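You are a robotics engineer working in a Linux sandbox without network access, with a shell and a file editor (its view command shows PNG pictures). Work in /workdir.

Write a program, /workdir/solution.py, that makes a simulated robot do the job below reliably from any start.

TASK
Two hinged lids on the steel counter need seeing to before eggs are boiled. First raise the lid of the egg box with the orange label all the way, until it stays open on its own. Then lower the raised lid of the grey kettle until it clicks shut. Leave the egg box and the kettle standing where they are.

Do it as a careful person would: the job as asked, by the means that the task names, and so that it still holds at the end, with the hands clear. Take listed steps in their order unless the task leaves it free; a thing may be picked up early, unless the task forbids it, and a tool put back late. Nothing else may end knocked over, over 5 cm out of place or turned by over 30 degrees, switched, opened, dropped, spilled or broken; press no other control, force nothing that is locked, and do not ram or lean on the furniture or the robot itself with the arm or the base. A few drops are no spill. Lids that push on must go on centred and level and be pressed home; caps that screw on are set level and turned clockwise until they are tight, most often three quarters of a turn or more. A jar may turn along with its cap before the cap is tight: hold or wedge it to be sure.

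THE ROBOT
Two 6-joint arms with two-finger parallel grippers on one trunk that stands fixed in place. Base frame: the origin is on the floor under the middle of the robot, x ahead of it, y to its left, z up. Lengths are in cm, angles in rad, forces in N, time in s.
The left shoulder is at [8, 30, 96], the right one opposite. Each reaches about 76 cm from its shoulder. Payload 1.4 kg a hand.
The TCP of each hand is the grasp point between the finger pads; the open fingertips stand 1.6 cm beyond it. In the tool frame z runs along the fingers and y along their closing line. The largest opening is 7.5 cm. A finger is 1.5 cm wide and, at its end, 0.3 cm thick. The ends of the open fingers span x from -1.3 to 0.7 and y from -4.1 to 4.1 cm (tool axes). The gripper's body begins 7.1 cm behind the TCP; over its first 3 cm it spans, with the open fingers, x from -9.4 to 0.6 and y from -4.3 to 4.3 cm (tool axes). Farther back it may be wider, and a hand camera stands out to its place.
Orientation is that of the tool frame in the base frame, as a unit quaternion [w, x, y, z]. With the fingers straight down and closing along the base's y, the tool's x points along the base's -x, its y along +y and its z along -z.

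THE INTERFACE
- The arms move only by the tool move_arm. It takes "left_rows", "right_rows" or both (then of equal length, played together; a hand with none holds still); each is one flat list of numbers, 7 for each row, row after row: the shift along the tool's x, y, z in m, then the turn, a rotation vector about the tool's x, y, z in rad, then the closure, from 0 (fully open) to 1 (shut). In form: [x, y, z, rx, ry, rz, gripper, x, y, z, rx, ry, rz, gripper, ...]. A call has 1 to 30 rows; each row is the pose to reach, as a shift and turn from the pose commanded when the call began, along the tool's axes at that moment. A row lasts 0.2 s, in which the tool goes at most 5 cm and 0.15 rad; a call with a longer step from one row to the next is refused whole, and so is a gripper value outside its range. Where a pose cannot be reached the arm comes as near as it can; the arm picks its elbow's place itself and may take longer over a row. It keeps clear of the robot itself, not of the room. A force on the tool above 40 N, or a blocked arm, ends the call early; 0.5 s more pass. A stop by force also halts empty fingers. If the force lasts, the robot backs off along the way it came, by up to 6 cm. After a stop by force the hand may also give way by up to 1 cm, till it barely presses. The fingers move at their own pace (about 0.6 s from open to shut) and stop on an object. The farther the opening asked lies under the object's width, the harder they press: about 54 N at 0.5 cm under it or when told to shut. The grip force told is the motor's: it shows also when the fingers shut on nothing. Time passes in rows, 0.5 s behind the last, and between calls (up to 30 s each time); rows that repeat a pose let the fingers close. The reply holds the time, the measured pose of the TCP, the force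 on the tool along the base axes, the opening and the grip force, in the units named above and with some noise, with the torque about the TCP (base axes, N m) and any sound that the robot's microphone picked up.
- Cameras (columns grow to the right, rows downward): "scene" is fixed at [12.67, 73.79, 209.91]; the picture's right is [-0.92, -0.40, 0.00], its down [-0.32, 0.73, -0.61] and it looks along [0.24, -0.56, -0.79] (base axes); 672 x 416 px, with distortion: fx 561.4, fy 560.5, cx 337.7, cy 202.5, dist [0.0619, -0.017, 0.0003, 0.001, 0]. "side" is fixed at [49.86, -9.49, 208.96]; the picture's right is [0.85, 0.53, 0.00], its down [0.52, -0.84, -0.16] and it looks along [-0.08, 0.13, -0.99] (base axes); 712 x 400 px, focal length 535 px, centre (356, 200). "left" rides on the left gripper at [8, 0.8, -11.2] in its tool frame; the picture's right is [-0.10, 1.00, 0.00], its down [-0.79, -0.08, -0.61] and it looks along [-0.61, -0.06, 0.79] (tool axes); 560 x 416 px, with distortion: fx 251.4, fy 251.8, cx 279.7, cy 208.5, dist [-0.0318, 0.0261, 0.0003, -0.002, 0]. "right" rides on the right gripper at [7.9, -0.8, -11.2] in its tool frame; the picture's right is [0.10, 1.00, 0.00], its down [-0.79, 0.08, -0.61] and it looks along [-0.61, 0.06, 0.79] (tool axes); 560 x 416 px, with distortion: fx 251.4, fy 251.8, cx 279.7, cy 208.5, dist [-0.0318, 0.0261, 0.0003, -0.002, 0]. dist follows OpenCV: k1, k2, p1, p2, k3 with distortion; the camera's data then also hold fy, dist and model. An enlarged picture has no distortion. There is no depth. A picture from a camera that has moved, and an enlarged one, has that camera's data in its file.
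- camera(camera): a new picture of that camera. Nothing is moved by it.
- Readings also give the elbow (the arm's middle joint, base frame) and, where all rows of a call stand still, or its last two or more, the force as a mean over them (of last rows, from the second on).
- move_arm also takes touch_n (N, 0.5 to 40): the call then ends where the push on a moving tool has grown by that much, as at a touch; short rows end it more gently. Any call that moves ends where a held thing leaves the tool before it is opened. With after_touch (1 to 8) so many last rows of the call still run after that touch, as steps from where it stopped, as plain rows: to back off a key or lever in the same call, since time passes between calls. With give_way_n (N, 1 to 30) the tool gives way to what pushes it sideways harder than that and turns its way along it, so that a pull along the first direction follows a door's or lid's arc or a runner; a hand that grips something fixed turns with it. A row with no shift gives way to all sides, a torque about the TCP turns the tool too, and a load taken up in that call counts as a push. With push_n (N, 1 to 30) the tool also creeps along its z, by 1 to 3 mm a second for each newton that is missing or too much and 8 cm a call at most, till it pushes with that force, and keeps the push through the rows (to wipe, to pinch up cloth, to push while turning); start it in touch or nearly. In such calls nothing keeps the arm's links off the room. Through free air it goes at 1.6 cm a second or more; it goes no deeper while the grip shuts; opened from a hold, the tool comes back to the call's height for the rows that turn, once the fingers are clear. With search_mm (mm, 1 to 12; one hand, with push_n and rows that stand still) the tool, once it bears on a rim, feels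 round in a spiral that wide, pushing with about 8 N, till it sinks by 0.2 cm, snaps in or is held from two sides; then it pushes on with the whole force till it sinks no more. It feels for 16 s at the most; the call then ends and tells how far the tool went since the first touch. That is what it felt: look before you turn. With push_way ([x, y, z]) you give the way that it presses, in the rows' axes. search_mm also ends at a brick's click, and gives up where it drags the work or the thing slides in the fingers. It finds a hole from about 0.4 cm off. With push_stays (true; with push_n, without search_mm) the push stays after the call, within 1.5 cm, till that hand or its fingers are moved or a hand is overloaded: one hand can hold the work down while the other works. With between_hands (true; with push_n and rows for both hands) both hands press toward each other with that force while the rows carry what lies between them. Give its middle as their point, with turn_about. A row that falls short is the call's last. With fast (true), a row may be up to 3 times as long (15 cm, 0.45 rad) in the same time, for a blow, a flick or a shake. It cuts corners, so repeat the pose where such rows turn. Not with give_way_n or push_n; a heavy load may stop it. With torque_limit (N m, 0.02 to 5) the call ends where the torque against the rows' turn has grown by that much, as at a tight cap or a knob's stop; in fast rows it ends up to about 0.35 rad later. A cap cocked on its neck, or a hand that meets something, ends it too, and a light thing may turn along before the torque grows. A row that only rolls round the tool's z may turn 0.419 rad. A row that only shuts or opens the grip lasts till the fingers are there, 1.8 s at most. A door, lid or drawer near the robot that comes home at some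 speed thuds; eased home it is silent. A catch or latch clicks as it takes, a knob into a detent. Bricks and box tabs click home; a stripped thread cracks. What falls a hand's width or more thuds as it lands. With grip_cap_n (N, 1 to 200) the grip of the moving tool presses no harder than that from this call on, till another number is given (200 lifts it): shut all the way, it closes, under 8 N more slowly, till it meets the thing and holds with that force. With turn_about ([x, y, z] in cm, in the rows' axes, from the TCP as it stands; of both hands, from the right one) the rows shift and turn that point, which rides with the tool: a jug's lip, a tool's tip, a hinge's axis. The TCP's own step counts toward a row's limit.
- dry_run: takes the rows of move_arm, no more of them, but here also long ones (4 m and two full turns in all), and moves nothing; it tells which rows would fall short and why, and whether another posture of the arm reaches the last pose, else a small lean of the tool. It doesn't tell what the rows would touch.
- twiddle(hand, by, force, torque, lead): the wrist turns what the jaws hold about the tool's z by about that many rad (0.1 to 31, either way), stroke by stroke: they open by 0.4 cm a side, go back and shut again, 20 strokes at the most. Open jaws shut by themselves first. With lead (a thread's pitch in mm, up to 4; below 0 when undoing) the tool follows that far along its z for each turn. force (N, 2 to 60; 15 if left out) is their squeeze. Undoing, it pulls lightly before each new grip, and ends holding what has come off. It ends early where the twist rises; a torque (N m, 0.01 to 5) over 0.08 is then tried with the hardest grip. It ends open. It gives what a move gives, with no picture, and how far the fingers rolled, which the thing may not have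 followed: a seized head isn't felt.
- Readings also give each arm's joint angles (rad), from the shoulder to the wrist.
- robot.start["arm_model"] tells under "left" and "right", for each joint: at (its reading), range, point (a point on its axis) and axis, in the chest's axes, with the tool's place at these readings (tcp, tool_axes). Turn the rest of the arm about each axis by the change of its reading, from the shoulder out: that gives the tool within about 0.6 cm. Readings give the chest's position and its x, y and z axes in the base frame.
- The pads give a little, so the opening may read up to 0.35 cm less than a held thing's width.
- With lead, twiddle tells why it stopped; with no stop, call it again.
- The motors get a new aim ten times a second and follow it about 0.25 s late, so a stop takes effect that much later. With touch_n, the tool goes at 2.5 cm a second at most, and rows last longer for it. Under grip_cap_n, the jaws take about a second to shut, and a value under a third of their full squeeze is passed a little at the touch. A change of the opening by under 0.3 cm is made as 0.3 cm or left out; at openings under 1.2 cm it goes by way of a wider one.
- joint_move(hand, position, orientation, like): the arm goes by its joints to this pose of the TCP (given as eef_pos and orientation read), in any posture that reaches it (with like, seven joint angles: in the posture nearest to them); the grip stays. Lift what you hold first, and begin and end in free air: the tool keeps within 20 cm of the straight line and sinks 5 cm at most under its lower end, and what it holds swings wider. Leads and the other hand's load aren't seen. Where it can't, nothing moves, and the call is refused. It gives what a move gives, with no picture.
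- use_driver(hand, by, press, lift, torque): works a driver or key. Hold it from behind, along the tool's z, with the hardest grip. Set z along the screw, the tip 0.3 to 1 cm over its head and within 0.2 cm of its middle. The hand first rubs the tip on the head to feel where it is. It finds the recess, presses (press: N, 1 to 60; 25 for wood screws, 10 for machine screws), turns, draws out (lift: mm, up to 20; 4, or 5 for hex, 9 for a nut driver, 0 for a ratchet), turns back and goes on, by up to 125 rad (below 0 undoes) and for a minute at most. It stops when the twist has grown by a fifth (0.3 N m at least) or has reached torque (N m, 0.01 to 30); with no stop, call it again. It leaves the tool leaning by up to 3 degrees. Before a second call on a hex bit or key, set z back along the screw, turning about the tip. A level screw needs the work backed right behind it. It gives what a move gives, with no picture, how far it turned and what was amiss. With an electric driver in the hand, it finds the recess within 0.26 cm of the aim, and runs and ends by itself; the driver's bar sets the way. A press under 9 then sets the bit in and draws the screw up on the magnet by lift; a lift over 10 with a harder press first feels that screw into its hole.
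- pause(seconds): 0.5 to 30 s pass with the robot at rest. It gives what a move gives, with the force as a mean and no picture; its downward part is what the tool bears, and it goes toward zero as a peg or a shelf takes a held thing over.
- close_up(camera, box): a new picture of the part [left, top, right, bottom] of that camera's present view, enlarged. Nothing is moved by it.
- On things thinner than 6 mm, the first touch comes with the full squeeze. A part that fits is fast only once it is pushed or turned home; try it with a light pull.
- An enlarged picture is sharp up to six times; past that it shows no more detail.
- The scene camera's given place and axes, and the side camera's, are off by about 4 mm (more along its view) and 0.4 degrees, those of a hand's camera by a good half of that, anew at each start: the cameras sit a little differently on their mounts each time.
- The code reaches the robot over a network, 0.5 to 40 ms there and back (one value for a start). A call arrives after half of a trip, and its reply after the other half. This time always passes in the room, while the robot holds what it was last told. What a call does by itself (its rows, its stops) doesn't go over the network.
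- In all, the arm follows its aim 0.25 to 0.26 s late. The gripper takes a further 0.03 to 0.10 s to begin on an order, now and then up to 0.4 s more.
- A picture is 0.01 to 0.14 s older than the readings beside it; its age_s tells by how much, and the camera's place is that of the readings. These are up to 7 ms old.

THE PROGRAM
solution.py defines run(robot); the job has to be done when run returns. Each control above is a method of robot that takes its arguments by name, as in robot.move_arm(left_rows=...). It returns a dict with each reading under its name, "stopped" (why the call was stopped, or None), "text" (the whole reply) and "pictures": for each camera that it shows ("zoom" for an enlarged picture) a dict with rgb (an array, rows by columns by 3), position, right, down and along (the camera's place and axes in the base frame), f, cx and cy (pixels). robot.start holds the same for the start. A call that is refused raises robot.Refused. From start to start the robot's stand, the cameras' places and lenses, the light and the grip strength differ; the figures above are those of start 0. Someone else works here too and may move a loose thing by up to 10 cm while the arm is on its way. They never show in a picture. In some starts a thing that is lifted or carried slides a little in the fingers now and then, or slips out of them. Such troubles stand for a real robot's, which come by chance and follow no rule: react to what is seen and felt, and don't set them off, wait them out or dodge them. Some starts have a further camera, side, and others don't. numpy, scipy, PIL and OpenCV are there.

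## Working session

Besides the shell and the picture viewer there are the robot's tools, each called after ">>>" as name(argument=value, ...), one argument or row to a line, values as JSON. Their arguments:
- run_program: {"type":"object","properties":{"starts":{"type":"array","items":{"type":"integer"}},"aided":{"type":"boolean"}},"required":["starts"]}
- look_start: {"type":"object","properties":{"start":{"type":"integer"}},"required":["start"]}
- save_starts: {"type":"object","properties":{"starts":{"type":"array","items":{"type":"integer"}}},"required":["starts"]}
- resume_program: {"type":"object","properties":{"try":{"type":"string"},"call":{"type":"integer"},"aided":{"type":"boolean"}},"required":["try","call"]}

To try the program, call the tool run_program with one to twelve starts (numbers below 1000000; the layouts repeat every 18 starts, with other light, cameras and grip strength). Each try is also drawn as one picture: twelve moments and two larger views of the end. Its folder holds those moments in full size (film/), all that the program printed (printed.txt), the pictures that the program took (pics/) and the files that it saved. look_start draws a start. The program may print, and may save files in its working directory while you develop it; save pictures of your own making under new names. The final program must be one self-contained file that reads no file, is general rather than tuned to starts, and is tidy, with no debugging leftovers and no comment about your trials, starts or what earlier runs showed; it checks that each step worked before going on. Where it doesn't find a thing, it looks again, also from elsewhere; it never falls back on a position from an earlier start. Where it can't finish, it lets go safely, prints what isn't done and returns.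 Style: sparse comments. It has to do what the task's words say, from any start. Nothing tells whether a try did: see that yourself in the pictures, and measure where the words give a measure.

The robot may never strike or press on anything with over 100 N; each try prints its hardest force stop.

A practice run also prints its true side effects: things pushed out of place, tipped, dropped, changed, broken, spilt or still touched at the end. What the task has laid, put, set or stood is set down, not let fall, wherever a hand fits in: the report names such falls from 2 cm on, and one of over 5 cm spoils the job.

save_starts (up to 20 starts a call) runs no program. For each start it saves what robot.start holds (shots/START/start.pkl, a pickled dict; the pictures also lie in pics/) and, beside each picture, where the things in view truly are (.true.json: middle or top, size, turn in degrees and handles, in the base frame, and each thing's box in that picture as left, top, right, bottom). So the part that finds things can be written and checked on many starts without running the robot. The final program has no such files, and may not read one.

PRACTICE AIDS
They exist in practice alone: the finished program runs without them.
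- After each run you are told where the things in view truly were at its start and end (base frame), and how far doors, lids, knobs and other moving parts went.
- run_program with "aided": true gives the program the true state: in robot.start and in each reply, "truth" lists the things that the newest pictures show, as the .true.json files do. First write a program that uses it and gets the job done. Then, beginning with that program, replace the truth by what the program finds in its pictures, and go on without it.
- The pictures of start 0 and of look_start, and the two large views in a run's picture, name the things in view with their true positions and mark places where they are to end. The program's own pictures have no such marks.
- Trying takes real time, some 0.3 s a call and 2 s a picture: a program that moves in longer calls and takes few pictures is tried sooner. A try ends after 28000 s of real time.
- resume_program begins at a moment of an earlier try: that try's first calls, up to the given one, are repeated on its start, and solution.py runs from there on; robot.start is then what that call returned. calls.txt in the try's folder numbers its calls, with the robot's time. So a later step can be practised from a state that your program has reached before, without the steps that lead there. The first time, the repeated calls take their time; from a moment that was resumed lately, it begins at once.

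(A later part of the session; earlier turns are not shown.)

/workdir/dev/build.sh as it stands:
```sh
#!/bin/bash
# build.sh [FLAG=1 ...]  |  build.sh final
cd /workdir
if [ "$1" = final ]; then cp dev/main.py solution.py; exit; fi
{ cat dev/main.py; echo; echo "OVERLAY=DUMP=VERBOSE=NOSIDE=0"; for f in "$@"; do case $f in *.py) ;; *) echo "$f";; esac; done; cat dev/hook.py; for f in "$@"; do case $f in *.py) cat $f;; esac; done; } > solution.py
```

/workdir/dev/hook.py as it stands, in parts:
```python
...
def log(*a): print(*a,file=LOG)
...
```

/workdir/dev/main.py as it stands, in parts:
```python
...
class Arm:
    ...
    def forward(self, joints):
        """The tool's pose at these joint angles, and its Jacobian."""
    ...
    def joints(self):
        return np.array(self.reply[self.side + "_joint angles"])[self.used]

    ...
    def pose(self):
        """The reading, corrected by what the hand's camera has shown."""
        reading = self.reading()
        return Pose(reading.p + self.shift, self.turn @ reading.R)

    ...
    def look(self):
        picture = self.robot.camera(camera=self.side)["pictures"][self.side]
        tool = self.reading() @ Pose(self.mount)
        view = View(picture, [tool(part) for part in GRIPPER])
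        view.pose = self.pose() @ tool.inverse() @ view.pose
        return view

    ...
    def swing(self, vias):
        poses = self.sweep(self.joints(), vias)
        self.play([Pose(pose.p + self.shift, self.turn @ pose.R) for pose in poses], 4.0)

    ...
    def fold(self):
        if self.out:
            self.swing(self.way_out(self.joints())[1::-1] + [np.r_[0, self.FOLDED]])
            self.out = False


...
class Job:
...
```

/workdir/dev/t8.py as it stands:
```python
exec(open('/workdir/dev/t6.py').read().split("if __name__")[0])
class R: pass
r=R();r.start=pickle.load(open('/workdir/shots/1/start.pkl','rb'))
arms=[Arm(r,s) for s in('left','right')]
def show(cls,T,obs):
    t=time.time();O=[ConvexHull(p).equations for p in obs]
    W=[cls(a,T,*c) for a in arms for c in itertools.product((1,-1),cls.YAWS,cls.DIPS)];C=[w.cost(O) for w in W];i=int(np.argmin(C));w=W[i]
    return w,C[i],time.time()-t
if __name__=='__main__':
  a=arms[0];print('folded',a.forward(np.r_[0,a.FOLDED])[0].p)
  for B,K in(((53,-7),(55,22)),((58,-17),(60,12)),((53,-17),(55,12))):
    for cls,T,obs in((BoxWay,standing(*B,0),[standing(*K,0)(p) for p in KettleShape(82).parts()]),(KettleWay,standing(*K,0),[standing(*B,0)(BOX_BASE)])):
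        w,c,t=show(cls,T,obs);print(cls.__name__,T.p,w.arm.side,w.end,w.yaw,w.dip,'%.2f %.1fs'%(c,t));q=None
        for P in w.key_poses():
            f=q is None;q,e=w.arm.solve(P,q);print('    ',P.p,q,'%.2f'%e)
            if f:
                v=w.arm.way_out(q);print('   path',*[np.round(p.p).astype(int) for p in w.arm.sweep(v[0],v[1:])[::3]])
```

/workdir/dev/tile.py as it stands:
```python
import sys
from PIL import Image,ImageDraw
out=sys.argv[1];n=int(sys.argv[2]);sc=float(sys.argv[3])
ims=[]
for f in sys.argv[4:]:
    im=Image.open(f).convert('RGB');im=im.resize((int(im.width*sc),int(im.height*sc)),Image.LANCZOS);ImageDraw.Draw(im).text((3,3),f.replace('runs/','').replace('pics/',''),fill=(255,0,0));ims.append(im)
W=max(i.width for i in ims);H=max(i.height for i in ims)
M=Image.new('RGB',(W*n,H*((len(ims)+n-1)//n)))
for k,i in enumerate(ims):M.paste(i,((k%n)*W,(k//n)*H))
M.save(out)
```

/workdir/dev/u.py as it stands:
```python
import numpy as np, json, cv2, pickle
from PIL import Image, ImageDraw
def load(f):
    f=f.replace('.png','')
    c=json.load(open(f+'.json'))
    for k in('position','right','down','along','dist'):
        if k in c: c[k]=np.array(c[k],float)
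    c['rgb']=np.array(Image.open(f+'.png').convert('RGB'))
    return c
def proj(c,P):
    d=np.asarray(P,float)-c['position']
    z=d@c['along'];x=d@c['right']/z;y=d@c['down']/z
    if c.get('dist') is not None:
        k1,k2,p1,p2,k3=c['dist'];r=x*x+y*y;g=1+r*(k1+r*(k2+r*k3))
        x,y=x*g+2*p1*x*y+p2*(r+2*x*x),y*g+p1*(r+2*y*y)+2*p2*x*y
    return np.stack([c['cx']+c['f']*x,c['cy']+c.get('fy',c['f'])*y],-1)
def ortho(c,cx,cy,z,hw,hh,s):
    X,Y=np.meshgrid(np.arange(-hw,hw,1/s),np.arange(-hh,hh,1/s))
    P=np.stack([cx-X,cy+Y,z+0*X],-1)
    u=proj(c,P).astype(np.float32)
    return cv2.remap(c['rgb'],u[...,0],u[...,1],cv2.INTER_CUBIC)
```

>>> run_program(
  starts=[12,113,117],
  aided=true,
)

```text
start 12: the program ran to its end; ended at 74 s after 36 calls; force stops 0; side effects: eggs lid was not taken as far as it goes; picture: runs/019_start12/film.png
truly, at the start (base frame, cm): egg box lid middle [58.0, -17.0, 96.9], turned to -0.0 degrees (shut 0.0, open 150.0); kettle lid middle [60.1, 6.7, 116.6], turned to 81.8 degrees (shut 0.0, open 82.0); egg middle [52.9, -19.5, 94.1], turned 120.0 degrees; egg middle [52.9, -14.5, 94.1], turned 60.0 degrees; egg box middle [58.0, -17.0, 92.7], turned -180.0 degrees; kettle switch middle [50.3, 6.5, 93.2], turned to 0.0 degrees (shut 0.0, open 14.0); kettle middle [60.0, 8.9, 100.8], turned -90.0 degrees; mixer bowl middle [64.0, 50.2, 101.2], turned -90.0 degrees; stand mixer beater middle [64.0, 52.0, 102.7], turned to 0.0 degrees (shut 0.0, open 180.0); top sink unit drawer middle [62.5, -2.0, 78.7], slid to 0.0 (shut 0.0, open 47.5); sponge middle [75.0, -35.0, 92.6]
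truly, at the end (base frame, cm): egg box lid middle [58.0, -17.0, 96.9], turned to -0.0 degrees (shut 0.0, open 150.0); kettle lid middle [60.1, 6.7, 116.6], turned to 81.8 degrees (shut 0.0, open 82.0); egg middle [52.9, -19.5, 94.1], turned 120.0 degrees; egg middle [52.9, -14.5, 94.1], turned 60.0 degrees; egg box middle [58.0, -17.0, 92.7], turned -180.0 degrees; kettle switch middle [50.3, 6.5, 93.2], turned to 0.0 degrees (shut 0.0, open 14.0); kettle middle [60.0, 8.9, 100.8], turned -90.0 degrees; top sink unit drawer middle [62.5, -2.0, 78.7], slid to 0.0 (shut 0.0, open 47.5); sponge middle [75.0, -35.0, 92.6]
truly, parts that move: egg box lid turns from 0 (shut) to 150 (open) degrees: -0 at the start, -0 to -0 on the way, -0 at the end; kettle lid turns from 0 (shut) to 82 (open) degrees: 81.8 at the start, 81.8 to 81.8 on the way, 81.8 at the end; kettle switch turns from 0 (shut) to 14 (open) degrees: 0 at the start, 0 to 0 on the way, 0 at the end; stand mixer beater turns from 0 (shut) to 180 (open) degrees: 0 at the start, 0 to 0 on the way, 0 at the end; top sink unit drawer slides from 0 (shut) to 475 (open) mm: 0 at the start, 0 to 0 on the way, 0 at the end
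Starting the step over: the left hand did not get to its goal
Starting the step over: the left hand did not get to its goal
Starting the step over: the left hand did not get to its goal
Starting the step over: the left hand did not get to its goal
Starting the step over: the left hand did not get to its goal
Not done: the egg box is not open and the kettle is not shut (the left hand did not get to its goal).

start 113: the program ran to its end; ended at 80 s after 35 calls; force stops 0; side effects: eggs lid was not taken as far as it goes; picture: runs/019_start113/film.png
truly, at the start (base frame, cm): egg box lid middle [53.0, -17.0, 96.9], turned to -0.0 degrees (shut 0.0, open 150.0); kettle lid middle [55.1, 6.7, 116.6], turned to 81.8 degrees (shut 0.0, open 82.0); kettle switch middle [45.3, 6.5, 93.2], turned to 0.0 degrees (shut 0.0, open 14.0); kettle middle [55.0, 8.9, 100.8], turned -90.0 degrees; mixer bowl middle [59.0, 50.2, 101.2], turned -90.0 degrees; stand mixer beater middle [59.0, 52.0, 102.7], turned to 0.0 degrees (shut 0.0, open 180.0); egg box middle [53.0, -17.0, 92.7], turned -180.0 degrees
truly, at the end (base frame, cm): egg box lid middle [53.0, -17.0, 96.9], turned to -0.0 degrees (shut 0.0, open 150.0); kettle lid middle [55.1, 6.7, 116.6], turned to 81.8 degrees (shut 0.0, open 82.0); kettle switch middle [45.3, 6.5, 93.2], turned to 0.0 degrees (shut 0.0, open 14.0); kettle middle [55.0, 8.9, 100.8], turned -90.0 degrees; mixer bowl middle [59.0, 50.2, 101.2], turned -90.0 degrees; stand mixer beater middle [59.0, 52.0, 102.7], turned to 0.0 degrees (shut 0.0, open 180.0); egg box middle [53.0, -17.0, 92.7], turned -180.0 degrees
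truly, parts that move: egg box lid turns from 0 (shut) to 150 (open) degrees: -0 at the start, -0 to -0 on the way, -0 at the end; kettle lid turns from 0 (shut) to 82 (open) degrees: 81.8 at the start, 81.8 to 81.8 on the way, 81.8 at the end; kettle switch turns from 0 (shut) to 14 (open) degrees: 0 at the start, 0 to 0 on the way, 0 at the end; stand mixer beater turns from 0 (shut) to 180 (open) degrees: 0 at the start, 0 to 0 on the way, 0 at the end
Starting the step over: the left hand did not get to its goal
Starting the step over: the left hand did not get to its goal
Starting the step over: the left hand did not get to its goal
Starting the step over: the left hand did not get to its goal
Starting the step over: the left hand did not get to its goal
Not done: the egg box is not open and the kettle is not shut (the left hand did not get to its goal).

start 117: the program ran to its end; ended at 136 s after 82 calls; force stops 0; side effects: none; picture: runs/019_start117/film.png
truly, at the start (base frame, cm): egg box lid middle [53.0, -7.0, 96.9], turned to -0.0 degrees (shut 0.0, open 150.0); kettle lid middle [55.1, 16.7, 116.6], turned to 81.8 degrees (shut 0.0, open 82.0); kettle switch middle [45.3, 16.5, 93.2], turned to 0.0 degrees (shut 0.0, open 14.0); kettle middle [55.0, 18.9, 100.8], turned -90.0 degrees; top sink unit drawer middle [57.5, 8.0, 78.7], slid to 0.0 (shut 0.0, open 47.5); mixer bowl middle [59.0, 60.2, 101.2], turned -90.0 degrees; stand mixer beater middle [59.0, 62.0, 102.7], turned to 0.0 degrees (shut 0.0, open 180.0); egg box middle [53.0, -7.0, 92.7], turned -180.0 degrees
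truly, at the end (base frame, cm): egg box lid middle [52.9, -18.1, 95.1], turned to 150.0 degrees (shut 0.0, open 150.0); kettle lid middle [55.1, 21.6, 110.9], turned to -0.0 degrees (shut 0.0, open 82.0); kettle switch middle [45.4, 16.4, 93.2], turned to 0.0 degrees (shut 0.0, open 14.0); egg middle [47.9, -9.5, 94.1], turned 120.0 degrees; kettle middle [55.0, 18.8, 100.8], turned -90.0 degrees; egg middle [48.0, -4.4, 94.1], turned 60.0 degrees; egg middle [53.0, -9.5, 94.1], turned 0.0 degrees; egg box middle [53.1, -7.0, 92.7], turned 179.0 degrees; egg middle [53.1, -4.5, 94.1], turned -60.0 degrees; egg middle [58.1, -9.6, 94.1], turned -120.0 degrees; egg middle [58.1, -4.6, 94.1], turned -180.0 degrees
truly, parts that move: egg box lid turns from 0 (shut) to 150 (open) degrees: -0 at the start, -0 to 150 on the way, 150 at the end; kettle lid turns from 0 (shut) to 82 (open) degrees: 81.8 at the start, -0 to 81.8 on the way, -0 at the end; kettle switch turns from 0 (shut) to 14 (open) degrees: 0 at the start, 0 to 0 on the way, 0 at the end; top sink unit drawer slides from 0 (shut) to 475 (open) mm: 0 at the start, 0 to 0 on the way, 0 at the end; stand mixer beater turns from 0 (shut) to 180 (open) degrees: 0 at the start, 0 to 0 on the way, 0 at the end; second sink unit drawer slides from 0 (shut) to 475 (open) mm: 0 at the start, 0 to 0 on the way, 0 at the end; stand mixer speed dial turns from 0 (shut) to 120 (open) degrees: 0 at the start, 0 to 0 on the way, 0 at the end; stand mixer head turns from 0 (shut) to 50 (open) degrees: -0 at the start, -0 to -0 on the way, -0 at the end
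Starting the step over: the left hand did not get to its goal
Done: the egg box is open and the kettle is shut.
```

```bash
cd /workdir && for s in 12 113 117; do echo == $s; grep -v "play\|fit_kettle" runs/019_start$s/log.txt | cut -c1-250; done
```

```text
== 12
mount [array([ 0.2 ,  0.1 , -0.25]), array([-0.21, -0.15,  0.52])] ['side', 'scene']
take_in ('egg box', 'kettle') {} missing ['egg box'] {'egg box': None, 'kettle': [58.8, 11.9, 0.1]}  | egg box [58.0, -17.0, 92.7] y-180.0 t0 lid -0.0 | kettle [60.0, 8.9, 100.8] y-90.0 t0 lid 81.8
HITCH the left hand did not get to its goal  | egg box [58.0, -17.0, 92.7] y-180.0 t0 lid -0.0 | kettle [60.0, 8.9, 100.8] y-90.0 t0 lid 81.8
take_in ('egg box', 'kettle') {} missing ['egg box'] {'egg box': None, 'kettle': [58.8, 11.9, 0.2]}  | egg box [58.0, -17.0, 92.7] y-180.0 t0 lid -0.0 | kettle [60.0, 8.9, 100.8] y-90.0 t0 lid 81.8
HITCH the left hand did not get to its goal  | egg box [58.0, -17.0, 92.7] y-180.0 t0 lid -0.0 | kettle [60.0, 8.9, 100.8] y-90.0 t0 lid 81.8
take_in ('egg box', 'kettle') {} missing ['egg box'] {'egg box': None, 'kettle': [58.8, 11.9, 0.2]}  | egg box [58.0, -17.0, 92.7] y-180.0 t0 lid -0.0 | kettle [60.0, 8.9, 100.8] y-90.0 t0 lid 81.8
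HITCH the left hand did not get to its goal  | egg box [58.0, -17.0, 92.7] y-180.0 t0 lid -0.0 | kettle [60.0, 8.9, 100.8] y-90.0 t0 lid 81.8
take_in ('egg box', 'kettle') {} missing ['egg box'] {'egg box': None, 'kettle': [58.8, 11.9, 0.1]}  | egg box [58.0, -17.0, 92.7] y-180.0 t0 lid -0.0 | kettle [60.0, 8.9, 100.8] y-90.0 t0 lid 81.8
HITCH the left hand did not get to its goal  | egg box [58.0, -17.0, 92.7] y-180.0 t0 lid -0.0 | kettle [60.0, 8.9, 100.8] y-90.0 t0 lid 81.8
take_in ('egg box', 'kettle') {} missing ['egg box'] {'egg box': None, 'kettle': [58.8, 11.9, 0.1]}  | egg box [58.0, -17.0, 92.7] y-180.0 t0 lid -0.0 | kettle [60.0, 8.9, 100.8] y-90.0 t0 lid 81.8
HITCH the left hand did not get to its goal  | egg box [58.0, -17.0, 92.7] y-180.0 t0 lid -0.0 | kettle [60.0, 8.9, 100.8] y-90.0 t0 lid 81.8
== 113
mount [array([-0.02,  0.22, -0.1 ]), array([ 0.18, -0.  , -0.5 ])] ['side', 'scene']
take_in ('egg box', 'kettle') {} missing ['egg box', 'kettle'] {'egg box': None, 'kettle': None}  | egg box [53.0, -17.0, 92.7] y-180.0 t0 lid -0.0 | kettle [55.0, 8.9, 100.8] y-90.0 t0 lid 81.8
HITCH the left hand did not get to its goal  | egg box [53.0, -17.0, 92.7] y-180.0 t0 lid -0.0 | kettle [55.0, 8.9, 100.8] y-90.0 t0 lid 81.8
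take_in ('egg box', 'kettle') {} missing ['egg box', 'kettle'] {'egg box': None, 'kettle': None}  | egg box [53.0, -17.0, 92.7] y-180.0 t0 lid -0.0 | kettle [55.0, 8.9, 100.8] y-90.0 t0 lid 81.8
HITCH the left hand did not get to its goal  | egg box [53.0, -17.0, 92.7] y-180.0 t0 lid -0.0 | kettle [55.0, 8.9, 100.8] y-90.0 t0 lid 81.8
take_in ('egg box', 'kettle') {} missing ['egg box', 'kettle'] {'egg box': None, 'kettle': None}  | egg box [53.0, -17.0, 92.7] y-180.0 t0 lid -0.0 | kettle [55.0, 8.9, 100.8] y-90.0 t0 lid 81.8
HITCH the left hand did not get to its goal  | egg box [53.0, -17.0, 92.7] y-180.0 t0 lid -0.0 | kettle [55.0, 8.9, 100.8] y-90.0 t0 lid 81.8
take_in ('egg box', 'kettle') {} missing ['egg box', 'kettle'] {'egg box': None, 'kettle': None}  | egg box [53.0, -17.0, 92.7] y-180.0 t0 lid -0.0 | kettle [55.0, 8.9, 100.8] y-90.0 t0 lid 81.8
HITCH the left hand did not get to its goal  | egg box [53.0, -17.0, 92.7] y-180.0 t0 lid -0.0 | kettle [55.0, 8.9, 100.8] y-90.0 t0 lid 81.8
take_in ('egg box', 'kettle') {} missing ['egg box', 'kettle'] {'egg box': None, 'kettle': None}  | egg box [53.0, -17.0, 92.7] y-180.0 t0 lid -0.0 | kettle [55.0, 8.9, 100.8] y-90.0 t0 lid 81.8
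HITCH the left hand did not get to its goal  | egg box [53.0, -17.0, 92.7] y-180.0 t0 lid -0.0 | kettle [55.0, 8.9, 100.8] y-90.0 t0 lid 81.8
== 117
mount [array([-0.24, -0.02,  0.2 ]), array([ 0.12, -0.15,  0.44])] ['side', 'scene']
take_in ('egg box', 'kettle') {} missing ['kettle'] {'egg box': [53.1, -6.4, -0.1], 'kettle': None}  | egg box [53.0, -7.0, 92.7] y-180.0 t0 lid -0.0 | kettle [55.0, 18.9, 100.8] y-90.0 t0 lid 81.8
HITCH the left hand did not get to its goal  | egg box [53.0, -7.0, 92.7] y-180.0 t0 lid -0.0 | kettle [55.0, 18.9, 100.8] y-90.0 t0 lid 81.8
take_in ('egg box', 'kettle') {} missing [] {'egg box': [53.1, -6.4, -0.1], 'kettle': [55.2, 22.3, 0.7]}  | egg box [53.0, -7.0, 92.7] y-180.0 t0 lid -0.0 | kettle [55.0, 18.9, 100.8] y-90.0 t0 lid 81.8
way BoxWay right 1 -3 25 cost 0.4
take_in ['kettle'] {} missing [] {'egg box': [53.1, -6.4, -0.1], 'kettle': [55.3, 22.3, 0.5]}  | egg box [53.0, -7.0, 92.7] y-180.0 t0 lid -0.0 | kettle [55.0, 18.9, 100.8] y-90.0 t0 lid 81.8
  reg True ncc 0.98 lid 0.0 d [ 0.86  0.13 -0.79] E [-4.7   1.47  0.66] tip [-9.65  2.59 14.14]  | egg box [53.0, -7.0, 92.7] y-180.0 t0 lid -0.0 | kettle [55.0, 18.9, 100.8] y-90.0 t0 lid 81.8
  reg True ncc 0.98 lid 0.0 d [ 0.77  0.31 -1.09] E [-4.72  1.89  0.84] tip [-0.52  7.48  6.83]  | egg box [53.0, -7.0, 92.7] y-180.0 t0 lid -0.0 | kettle [55.0, 18.9, 100.8] y-90.0 t0 lid 81.8
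  reg True ncc 0.98 lid 0.0 d [ 0.81  0.09 -1.06] E [-4.66  1.87  0.77] tip [-0.5   6.49  2.01]  | egg box [53.0, -7.0, 92.7] y-180.0 t0 lid -0.0 | kettle [55.0, 18.9, 100.8] y-90.0 t0 lid 81.8
  reg True ncc 0.97 lid 0.0 d [ 0.74  0.21 -1.14] E [-4.66  2.    0.85] tip [-0.48  5.87  2.03]  | egg box [53.0, -7.0, 92.7] y-180.0 t0 lid -0.0 | kettle [55.0, 18.9, 100.8] y-90.0 t0 lid 81.8
  reg True ncc 0.98 lid 6.5 d [ 0.68  0.28 -1.18] E [-4.67  2.03  1.23] tip [-0.52  5.17  4.31]  | egg box [53.0, -7.0, 92.7] y180.0 t0 lid 6.5 | kettle [55.0, 18.9, 100.8] y-90.0 t0 lid 81.8
  reg True ncc 0.98 lid 18.3 d [ 0.68  0.32 -1.2 ] E [-4.67  2.02  1.32] tip [-0.59  4.69  6.5 ]  | egg box [53.0, -7.0, 92.7] y180.0 t0 lid 18.5 | kettle [55.0, 18.9, 100.8] y-90.0 t0 lid 81.8
  reg True ncc 0.98 lid 34.1 d [ 0.67  0.39 -1.22] E [-4.67  2.06  1.3 ] tip [-0.52  3.26  9.09]  | egg box [53.0, -7.0, 92.7] y180.0 t0 lid 34.6 | kettle [55.0, 18.9, 100.8] y-90.0 t0 lid 81.8
  reg True ncc 0.99 lid 51.4 d [ 0.67  0.44 -1.23] E [-4.67  2.09  1.43] tip [-0.48  1.03 11.28]  | egg box [53.1, -7.0, 92.7] y179.0 t0 lid 51.8 | kettle [55.0, 18.9, 100.8] y-90.0 t0 lid 81.8
  reg True ncc 0.98 lid 67.0 d [ 0.66  0.5  -1.23] E [-4.67  2.41  1.5 ] tip [-0.62 -1.46 12.51]  | egg box [53.1, -7.0, 92.7] y179.0 t0 lid 67.7 | kettle [55.0, 18.9, 100.8] y-90.0 t0 lid 81.8
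  box_lid_angle (np.int64(150), np.float32(0.7736575))  | egg box [53.1, -7.0, 92.7] y179.0 t0 lid 150.0 | kettle [55.0, 18.9, 100.8] y-90.0 t0 lid 81.8
take_in ('kettle',) {} missing [] {'egg box': [53.1, -6.4, -0.1], 'kettle': [55.2, 22.3, 0.7]}  | egg box [53.1, -7.0, 92.7] y179.0 t0 lid 150.0 | kettle [55.0, 18.9, 100.8] y-90.0 t0 lid 81.8
way KettleWay left 1 -10 12 cost 0.3
  reg True ncc 0.00 lid 150.0 d [-1.24 -0.91  0.21] E [-0.63 -2.74  2.06] tip [-14.42 -10.67  30.58]  | egg box [53.1, -7.0, 92.7] y179.0 t0 lid 150.0 | kettle [55.0, 18.9, 100.8] y-90.0 t0 lid 81.8
  kettle_lid 82
  reg True ncc 0.00 lid 150.0 d [-0.94 -0.15  0.57] E [-0.62 -2.11  1.34] tip [-7.89 -8.21 29.78]  | egg box [53.1, -7.0, 92.7] y179.0 t0 lid 150.0 | kettle [55.0, 18.9, 100.8] y-90.0 t0 lid 81.8
  kettle_lid 82
  reg True ncc 0.00 lid 150.0 d [-0.78 -0.07  0.49] E [-0.78 -2.12  1.15] tip [-4.32 -8.26 28.42]  | egg box [53.1, -7.0, 92.7] y179.0 t0 lid 150.0 | kettle [55.0, 18.9, 100.8] y-90.0 t0 lid 81.8
  kettle_lid 82
  reg True ncc 0.00 lid 150.0 d [-1.12  0.1   0.57] E [-0.68 -2.93  0.97] tip [-11.2    3.58  25.27]  | egg box [53.1, -7.0, 92.7] y179.0 t0 lid 150.0 | kettle [55.0, 18.8, 100.8] y-90.0 t0 lid -0.0
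  kettle_lid 0
```

```bash
cd /workdir && grep play runs/019_start12/log.txt | head -5 | cut -c1-200; head -12 dev/t6.py; cat > /tmp/k.py <<'E'
exec(open('/workdir/dev/t8.py').read().split("if __name__")[0].replace('''.split("''','''.split("''')) if 0 else None
E
cat > dev/base.py <<'E'
import pickle,time,json,glob
exec(open('/workdir/dev/main.py').read())
np.set_printoptions(precision=2,suppress=True,linewidth=190)
class R: pass
def robot_at(n):
    r=R();r.start=pickle.load(open('/workdir/shots/%d/start.pkl'%n,'rb'));return r
E
cat > /tmp/k.py <<'E'
exec(open('/workdir/dev/base.py').read())
r=robot_at(1);arms=[Arm(r,s) for s in('left','right')]
a=arms[0];print(a.limits,a.zero)
for q in ([0,*a.FOLDED],[0.3,-0.45,2.0,0.6,1.57,0],[0,0,2.0,1.2,1.57,0],[0,0,2.0,1.57,1.57,0],[0,0.3,2.0,1.57,1.57,0],[0,0.3,1.6,1.57,1.57,0],[0,0,1.6,1.57,1.57,0],[0,0,1.2,1.57,1.57,0],[0,0.3,1.2,1.57,1.57,0],[0,-0.3,1.2,1.57,1.57,0],[0,0,0.9,1.57,1.57,0],[0,-0.3,0.9,1.57,1.57,0]):
    T,_=a.forward(np.array(q,float));print(q,T.p,'z',T.R[:,2],'cam',T([8,0,-11.2]),'look',T.R@[-0.61,0,0.79])
E
python3 /tmp/k.py
```

```text
      play t9.2 err [-0.06 -0.02 -0.34] [-0.04  0.78  0.24] w 7.51 F [1.0, -0.5, 2.8] None []  | egg box [58.0, -17.0, 92.7] y-180.0 t0 lid -0.0 | kettle [60.0, 8.9, 100.8] y-90.0 t0 lid 81.8
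      play t9.9 err [ 5.67 -1.63  6.64] [ -7.91 -26.59  -0.04] w 7.51 F [-0.9, -2.2, 0.0] None ['left hand out of reach, approached as far as the arm can']  | egg box [58.0, -17.0, 92.7] y-180.0 t0 li
      play t10.6 err [ 4.43 -1.32  4.48] [ -5.73 -19.45  -0.11] w 7.51 F [1.4, -0.1, 2.1] None ['left hand out of reach, approached as far as the arm can']  | egg box [58.0, -17.0, 92.7] y-180.0 t0 li
      play t11.3 err [ 5.54 -2.29 -2.79] [-0.06  0.01  0.09] w 7.51 F [0.4, 0.1, 0.0] None ['left hand out of reach, approached as far as the arm can']  | egg box [58.0, -17.0, 92.7] y-180.0 t0 lid -0
      play t14.6 err [-2.43 -6.04  6.9 ] [ -2.73   4.14 -23.95] w 7.51 F [0.8, 0.8, 0.8] None ['left hand out of reach, approached as far as the arm can']  | egg box [58.0, -17.0, 92.7] y-180.0 t0 lid
exec(open('/workdir/dev/main.py').read())
import sys,time,pickle,json,glob
sys.path.insert(0,'/workdir/dev')
from u import load,Image
np.set_printoptions(precision=2,suppress=True,linewidth=170)
def tru(s):
    th={}
    for f in glob.glob(f'/workdir/shots/{s}/pics/*.true.json'):
        for t in json.load(open(f))['things']: th[t['name']]=t
    return th
def yaw(P): return np.degrees(np.arctan2(P.R[1,0],P.R[0,0]))
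if __name__=='__main__':
[[-2.58  3.02]
 [-1.54  2.06]
 [ 0.03  3.05]
 [-1.54  1.54]
 [ 0.03  3.11]
 [-2.06  2.06]] [ 0.01  0.14  2.06  0.94  1.57 -0.  ]
[0, np.float64(-0.45), np.float64(2.0), np.float64(1.2), np.float64(1.57), np.float64(0.0)] [ 25.98  29.99 102.4 ] z [ 0.38 -0.   -0.92] cam [ 14.31  30.   109.7 ] look [ 0.87 -0.   -0.5 ]
[0.3, -0.45, 2.0, 0.6, 1.57, 0] [ 37.12  20.36 109.46] z [ 0.8  -0.25 -0.55] cam [ 23.99  24.43 108.89] look [ 0.95 -0.29  0.08]
[0, 0, 2.0, 1.2, 1.57, 0] [26.97 29.99 93.94] z [-0.06 -0.   -1.  ] cam [ 19.64  30.   105.58] look [ 0.56 -0.   -0.82]
[0, 0, 2.0, 1.57, 1.57, 0] [18.78 29.99 97.64] z [-0.42 -0.   -0.91] cam [ 16.16  30.   111.15] look [ 0.23 -0.   -0.97]
[0, 0.3, 2.0, 1.57, 1.57, 0] [18.78 29.99 94.38] z [-0.67 -0.   -0.75] cam [ 20.26  30.   108.06] look [-0.07 -0.   -1.  ]
[0, 0.3, 1.6, 1.57, 1.57, 0] [29.   29.99 97.66] z [-0.32 -0.   -0.95] cam [ 25.04  30.   110.84] look [ 0.32 -0.   -0.94]
[0, 0, 1.6, 1.57, 1.57, 0] [ 27.57  29.99 103.8 ] z [-0.03 -0.   -1.  ] cam [ 19.9   30.   115.22] look [ 0.59 -0.   -0.81]
[0, 0, 1.2, 1.57, 1.57, 0] [ 33.28  29.99 112.89] z [ 0.36 -0.   -0.93] cam [ 21.76  30.   120.42] look [ 0.86 -0.   -0.51]
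[0, 0.3, 1.2, 1.57, 1.57, 0] [ 37.14  29.99 104.66] z [ 0.07 -0.   -1.  ] cam [ 28.35  30.   115.26] look [ 0.66 -0.   -0.74]
[0, -0.3, 1.2, 1.57, 1.57, 0] [ 27.16  29.99 119.61] z [ 0.62 -0.   -0.78] cam [ 13.93  30.   123.4 ] look [ 0.97 -0.   -0.24]
[0, 0, 0.9, 1.57, 1.57, 0] [ 34.96  29.99 120.79] z [ 0.62 -0.   -0.78] cam [ 21.73  30.   124.58] look [ 0.97 -0.   -0.24]
[0, -0.3, 0.9, 1.57, 1.57, 0] [ 26.43  29.99 127.65] z [ 0.83 -0.   -0.56] cam [ 12.67  30.   127.36] look [ 1.   -0.    0.06]
```

```bash
cd /workdir && cat > /tmp/k.py <<'E'
exec(open('/workdir/dev/base.py').read())
r=robot_at(1);arms=[Arm(r,s) for s in('left','right')]
for a,sg in zip(arms,(1,-1)):
  for q in ([0,-0.3,0.9,1.45,1.57,1.95],[0,-0.3,0.9,1.45,1.57,-1.95],[-0.6*sg,-0.3,0.9,1.45,1.57,1.95*sg],[-0.6*sg,-0.3,0.9,1.45,1.57,-1.95*sg],[-0.3*sg,0.1,0.7,1.45,1.57,-1.95*sg]):
    T,_=a.forward(np.array(q,float));print(a.side,q,T.p,'z',T.R[:,2],'cam',T([8,0,-11.2]),'look',T.R@[-0.61,0,0.79],'use',T.R@[-0.89,0,0.45])
E
python3 /tmp/k.py; python3 dev/tile.py /tmp/a.png 2 1 shots/12/pics/000_scene.png shots/12/pics/000_side.png shots/113/pics/000_scene.png shots/117/pics/000_scene.png
```

```text
left [0, -0.3, 0.9, 1.45, 1.57, 1.95] [ 31.14  25.92 135.2 ] z [ 0.89 -0.   -0.46] cam [ 22.56  18.5  143.  ] look [ 0.6   0.57 -0.56] use [ 0.25  0.83 -0.5 ]
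left [0, -0.3, 0.9, 1.45, 1.57, -1.95] [ 31.14  34.09 135.19] z [ 0.89 -0.   -0.46] cam [ 22.57  41.52 142.98] look [ 0.6  -0.57 -0.56] use [ 0.25 -0.83 -0.5 ]
left [-0.6, -0.3, 0.9, 1.45, 1.57, 1.95] [ 29.06  40.84 135.2 ] z [ 0.73  0.5  -0.46] cam [ 26.17  29.87 143.  ] look [ 0.17  0.8  -0.56] use [-0.26  0.82 -0.5 ]
left [-0.6, -0.3, 0.9, 1.45, 1.57, -1.95] [ 24.45  47.57 135.19] z [ 0.73  0.5  -0.46] cam [ 13.17  48.88 142.98] look [ 0.81 -0.13 -0.56] use [ 0.67 -0.54 -0.5 ]
left [-0.3, 0.1, 0.7, 1.45, 1.57, -1.95] [ 40.84  45.06 129.81] z [ 0.74  0.23 -0.63] cam [ 32.1   50.14 139.14] look [ 0.62 -0.4  -0.67] use [ 0.38 -0.75 -0.54]
right [0, -0.3, 0.9, 1.45, 1.57, 1.95] [ 31.14 -25.88 135.22] z [ 0.89  0.   -0.46] cam [ 22.56 -18.46 143.01] look [ 0.6  -0.57 -0.56] use [ 0.25 -0.83 -0.5 ]
right [0, -0.3, 0.9, 1.45, 1.57, -1.95] [ 31.15 -34.06 135.22] z [ 0.89  0.   -0.46] cam [ 22.58 -41.5  143.01] look [ 0.6   0.57 -0.56] use [ 0.25  0.83 -0.5 ]
right [0.6, -0.3, 0.9, 1.45, 1.57, -1.95] [ 29.05 -19.15 135.22] z [ 0.73  0.5  -0.46] cam [ 26.18 -30.12 143.01] look [ 0.17  0.81 -0.56] use [-0.26  0.82 -0.5 ]
right [0.6, -0.3, 0.9, 1.45, 1.57, 1.95] [ 24.43 -12.4  135.22] z [ 0.73  0.5  -0.46] cam [ 13.16 -11.12 143.01] look [ 0.81 -0.13 -0.56] use [ 0.67 -0.54 -0.5 ]
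right [0.3, 0.1, 0.7, 1.45, 1.57, 1.95] [ 40.84 -14.91 129.84] z [ 0.74  0.23 -0.63] cam [ 32.09  -9.85 139.18] look [ 0.62 -0.4  -0.67] use [ 0.38 -0.75 -0.54]
```

View /tmp/a.png

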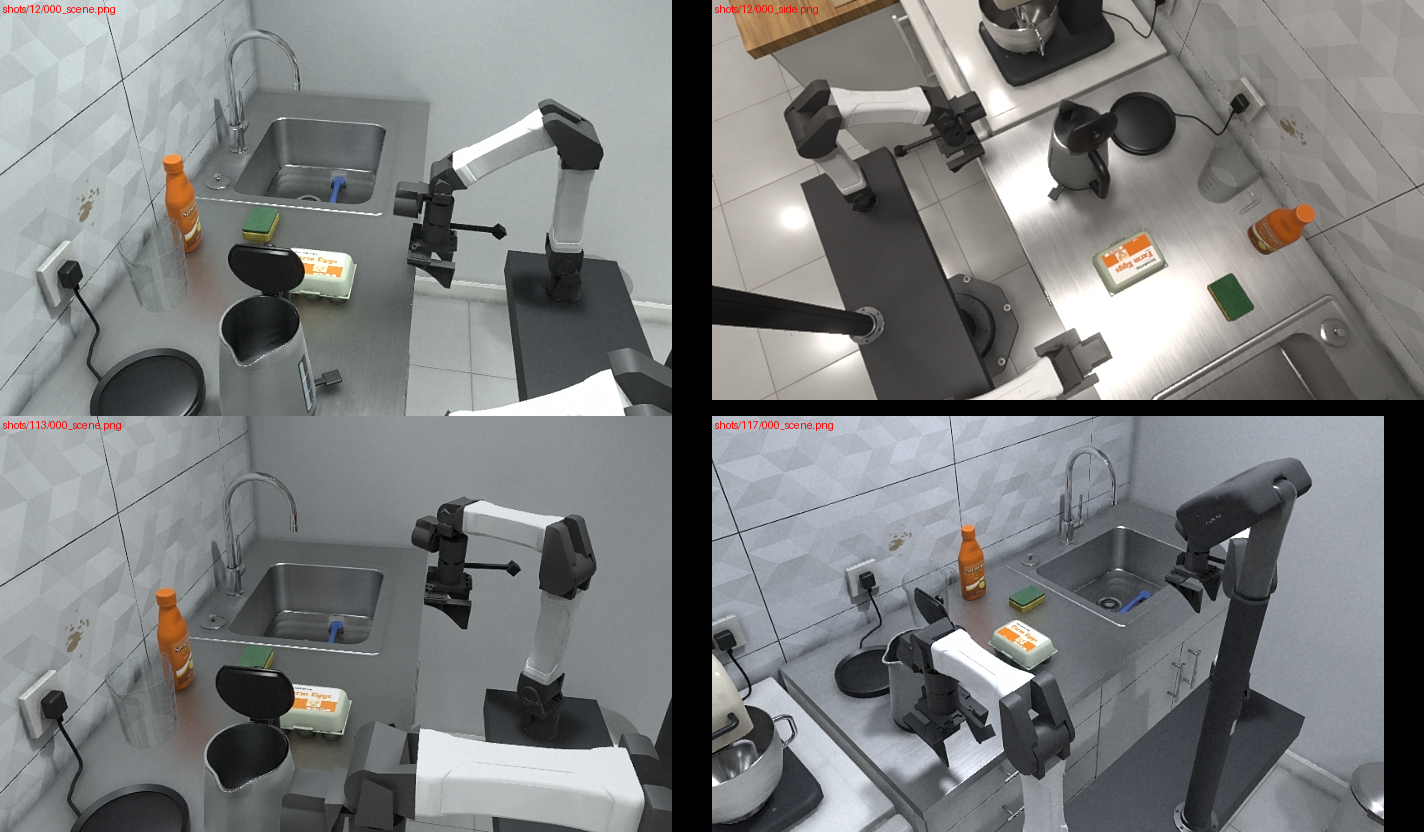

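```bash
cd /workdir && cat > dev/x4.py <<'E'
def run(robot):
    job=Job(robot);out=[]
    for arm in job.arms:
        for q0 in (-0.3,-0.7,0.1):
            q=np.array([q0,-0.1,0.8,1.45,1.57,-1.95])
            arm.swing([q]);arm.out=True
            v=arm.look();out.append((arm.side,q0,v.__dict__|{'rgb':v.rgb.astype(np.uint8),'clear':v.clear.astype(np.uint8),'pose':(v.pose.p,v.pose.R)}))
            log(arm.joints())
        arm.fold()
    pickle.dump(out,open('survey.pkl','wb'))
E
dev/build.sh VERBOSE=1 dev/x4.py
```

```text
(no output)
```

>>> run_program(
  starts=[12,113,117,2],
)

```text
start 12: the program ran to its end; ended at 33 s after 16 calls; force stops 0; side effects: eggs lid was not taken as far as it goes; picture: runs/020_start12/film.png
truly, at the start (base frame, cm): egg box lid middle [58.0, -17.0, 96.9], turned to -0.0 degrees (shut 0.0, open 150.0); kettle lid middle [60.1, 6.7, 116.6], turned to 81.8 degrees (shut 0.0, open 82.0); egg middle [52.9, -19.5, 94.1], turned 120.0 degrees; egg middle [52.9, -14.5, 94.1], turned 60.0 degrees; egg box middle [58.0, -17.0, 92.7], turned -180.0 degrees; kettle switch middle [50.3, 6.5, 93.2], turned to 0.0 degrees (shut 0.0, open 14.0); kettle middle [60.0, 8.9, 100.8], turned -90.0 degrees; mixer bowl middle [64.0, 50.2, 101.2], turned -90.0 degrees; stand mixer beater middle [64.0, 52.0, 102.7], turned to 0.0 degrees (shut 0.0, open 180.0); top sink unit drawer middle [62.5, -2.0, 78.7], slid to 0.0 (shut 0.0, open 47.5); sponge middle [75.0, -35.0, 92.6]
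truly, at the end (base frame, cm): egg box lid middle [58.0, -17.0, 96.9], turned to -0.0 degrees (shut 0.0, open 150.0); kettle lid middle [60.1, 6.7, 116.6], turned to 81.8 degrees (shut 0.0, open 82.0); kettle switch middle [50.3, 6.5, 93.2], turned to 0.0 degrees (shut 0.0, open 14.0); egg box middle [58.0, -17.0, 92.7], turned -180.0 degrees; kettle middle [60.0, 8.9, 100.8], turned -90.0 degrees; mixer bowl middle [64.0, 50.2, 101.2], turned -90.0 degrees; stand mixer beater middle [64.0, 52.0, 102.7], turned to 0.0 degrees (shut 0.0, open 180.0)
truly, parts that move: egg box lid turns from 0 (shut) to 150 (open) degrees: -0 at the start, -0 to -0 on the way, -0 at the end; kettle lid turns from 0 (shut) to 82 (open) degrees: 81.8 at the start, 81.8 to 81.8 on the way, 81.8 at the end; kettle switch turns from 0 (shut) to 14 (open) degrees: 0 at the start, 0 to 0 on the way, 0 at the end; stand mixer beater turns from 0 (shut) to 180 (open) degrees: 0 at the start, 0 to 0 on the way, 0 at the end; top sink unit drawer slides from 0 (shut) to 475 (open) mm: 0 at the start, 0 to 0 on the way, 0 at the end; stand mixer head turns from 0 (shut) to 50 (open) degrees: -0 at the start, -0 to -0 on the way, -0 at the end

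start 113: the program ran to its end; ended at 34 s after 17 calls; force stops 0; side effects: eggs lid was not taken as far as it goes; picture: runs/020_start113/film.png
truly, at the start (base frame, cm): egg box lid middle [53.0, -17.0, 96.9], turned to -0.0 degrees (shut 0.0, open 150.0); kettle lid middle [55.1, 6.7, 116.6], turned to 81.8 degrees (shut 0.0, open 82.0); kettle switch middle [45.3, 6.5, 93.2], turned to 0.0 degrees (shut 0.0, open 14.0); kettle middle [55.0, 8.9, 100.8], turned -90.0 degrees; mixer bowl middle [59.0, 50.2, 101.2], turned -90.0 degrees; stand mixer beater middle [59.0, 52.0, 102.7], turned to 0.0 degrees (shut 0.0, open 180.0); egg box middle [53.0, -17.0, 92.7], turned -180.0 degrees
truly, at the end (base frame, cm): egg box lid middle [53.0, -17.0, 96.9], turned to -0.0 degrees (shut 0.0, open 150.0); kettle lid middle [55.1, 6.7, 116.6], turned to 81.8 degrees (shut 0.0, open 82.0); egg box middle [53.0, -17.0, 92.7], turned -180.0 degrees; kettle switch middle [45.3, 6.5, 93.2], turned to 0.0 degrees (shut 0.0, open 14.0); kettle middle [55.0, 8.9, 100.8], turned -90.0 degrees; mixer bowl middle [59.0, 50.2, 101.2], turned -90.0 degrees; stand mixer beater middle [59.0, 52.0, 102.7], turned to 0.0 degrees (shut 0.0, open 180.0)
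truly, parts that move: egg box lid turns from 0 (shut) to 150 (open) degrees: -0 at the start, -0 to -0 on the way, -0 at the end; kettle lid turns from 0 (shut) to 82 (open) degrees: 81.8 at the start, 81.8 to 81.8 on the way, 81.8 at the end; kettle switch turns from 0 (shut) to 14 (open) degrees: 0 at the start, 0 to 0 on the way, 0 at the end; stand mixer beater turns from 0 (shut) to 180 (open) degrees: 0 at the start, 0 to 0 on the way, 0 at the end; stand mixer head turns from 0 (shut) to 50 (open) degrees: -0 at the start, -0 to -0 on the way, -0 at the end; stand mixer speed dial turns from 0 (shut) to 120 (open) degrees: 0 at the start, 0 to 0 on the way, 0 at the end

start 117: the program ran to its end; ended at 34 s after 17 calls; force stops 0; side effects: eggs lid was not taken as far as it goes; picture: runs/020_start117/film.png
truly, at the start (base frame, cm): egg box lid middle [53.0, -7.0, 96.9], turned to -0.0 degrees (shut 0.0, open 150.0); kettle lid middle [55.1, 16.7, 116.6], turned to 81.8 degrees (shut 0.0, open 82.0); kettle switch middle [45.3, 16.5, 93.2], turned to 0.0 degrees (shut 0.0, open 14.0); kettle middle [55.0, 18.9, 100.8], turned -90.0 degrees; top sink unit drawer middle [57.5, 8.0, 78.7], slid to 0.0 (shut 0.0, open 47.5); mixer bowl middle [59.0, 60.2, 101.2], turned -90.0 degrees; stand mixer beater middle [59.0, 62.0, 102.7], turned to 0.0 degrees (shut 0.0, open 180.0); egg box middle [53.0, -7.0, 92.7], turned -180.0 degrees
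truly, at the end (base frame, cm): egg box lid middle [53.0, -7.0, 96.9], turned to -0.0 degrees (shut 0.0, open 150.0); kettle lid middle [55.1, 16.7, 116.6], turned to 81.8 degrees (shut 0.0, open 82.0); kettle switch middle [45.3, 16.5, 93.2], turned to 0.0 degrees (shut 0.0, open 14.0); kettle middle [55.0, 18.9, 100.8], turned -90.0 degrees; egg box middle [53.0, -7.0, 92.7], turned -180.0 degrees
truly, parts that move: egg box lid turns from 0 (shut) to 150 (open) degrees: -0 at the start, -0 to -0 on the way, -0 at the end; kettle lid turns from 0 (shut) to 82 (open) degrees: 81.8 at the start, 81.8 to 81.8 on the way, 81.8 at the end; kettle switch turns from 0 (shut) to 14 (open) degrees: 0 at the start, 0 to 0 on the way, 0 at the end; top sink unit drawer slides from 0 (shut) to 475 (open) mm: 0 at the start, 0 to 0 on the way, 0 at the end; stand mixer beater turns from 0 (shut) to 180 (open) degrees: 0 at the start, 0 to 0 on the way, 0 at the end; stand mixer head turns from 0 (shut) to 50 (open) degrees: -0 at the start, -0 to -0 on the way, -0 at the end; stand mixer speed dial turns from 0 (shut) to 120 (open) degrees: 0 at the start, 0 to 0 on the way, 0 at the end

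start 2: the program ran to its end; ended at 35 s after 17 calls; force stops 0; side effects: eggs lid was not taken as far as it goes; picture: runs/020_start2/film.png
truly, at the start (base frame, cm): egg box lid middle [53.0, -17.0, 96.9], turned to -0.0 degrees (shut 0.0, open 150.0); kettle lid middle [55.1, 6.7, 116.6], turned to 81.8 degrees (shut 0.0, open 82.0); kettle switch middle [45.3, 6.5, 93.2], turned to 0.0 degrees (shut 0.0, open 14.0); kettle middle [55.0, 8.9, 100.8], turned -90.0 degrees; mixer bowl middle [59.0, 50.2, 101.2], turned -90.0 degrees; stand mixer beater middle [59.0, 52.0, 102.7], turned to 0.0 degrees (shut 0.0, open 180.0); egg box middle [53.0, -17.0, 92.7], turned -180.0 degrees
truly, at the end (base frame, cm): egg box lid middle [53.0, -17.0, 96.9], turned to -0.0 degrees (shut 0.0, open 150.0); kettle lid middle [55.1, 6.7, 116.6], turned to 81.8 degrees (shut 0.0, open 82.0); egg box middle [53.0, -17.0, 92.7], turned -180.0 degrees; kettle switch middle [45.3, 6.5, 93.2], turned to 0.0 degrees (shut 0.0, open 14.0); kettle middle [55.0, 8.9, 100.8], turned -90.0 degrees; mixer bowl middle [59.0, 50.2, 101.2], turned -90.0 degrees; stand mixer beater middle [59.0, 52.0, 102.7], turned to 0.0 degrees (shut 0.0, open 180.0)
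truly, parts that move: egg box lid turns from 0 (shut) to 150 (open) degrees: -0 at the start, -0 to -0 on the way, -0 at the end; kettle lid turns from 0 (shut) to 82 (open) degrees: 81.8 at the start, 81.8 to 81.8 on the way, 81.8 at the end; kettle switch turns from 0 (shut) to 14 (open) degrees: 0 at the start, 0 to 0 on the way, 0 at the end; stand mixer beater turns from 0 (shut) to 180 (open) degrees: 0 at the start, 0 to 0 on the way, 0 at the end; stand mixer head turns from 0 (shut) to 50 (open) degrees: -0 at the start, -0 to -0 on the way, -0 at the end; stand mixer speed dial turns from 0 (shut) to 120 (open) degrees: 0 at the start, 0 to 0 on the way, 0 at the end
```

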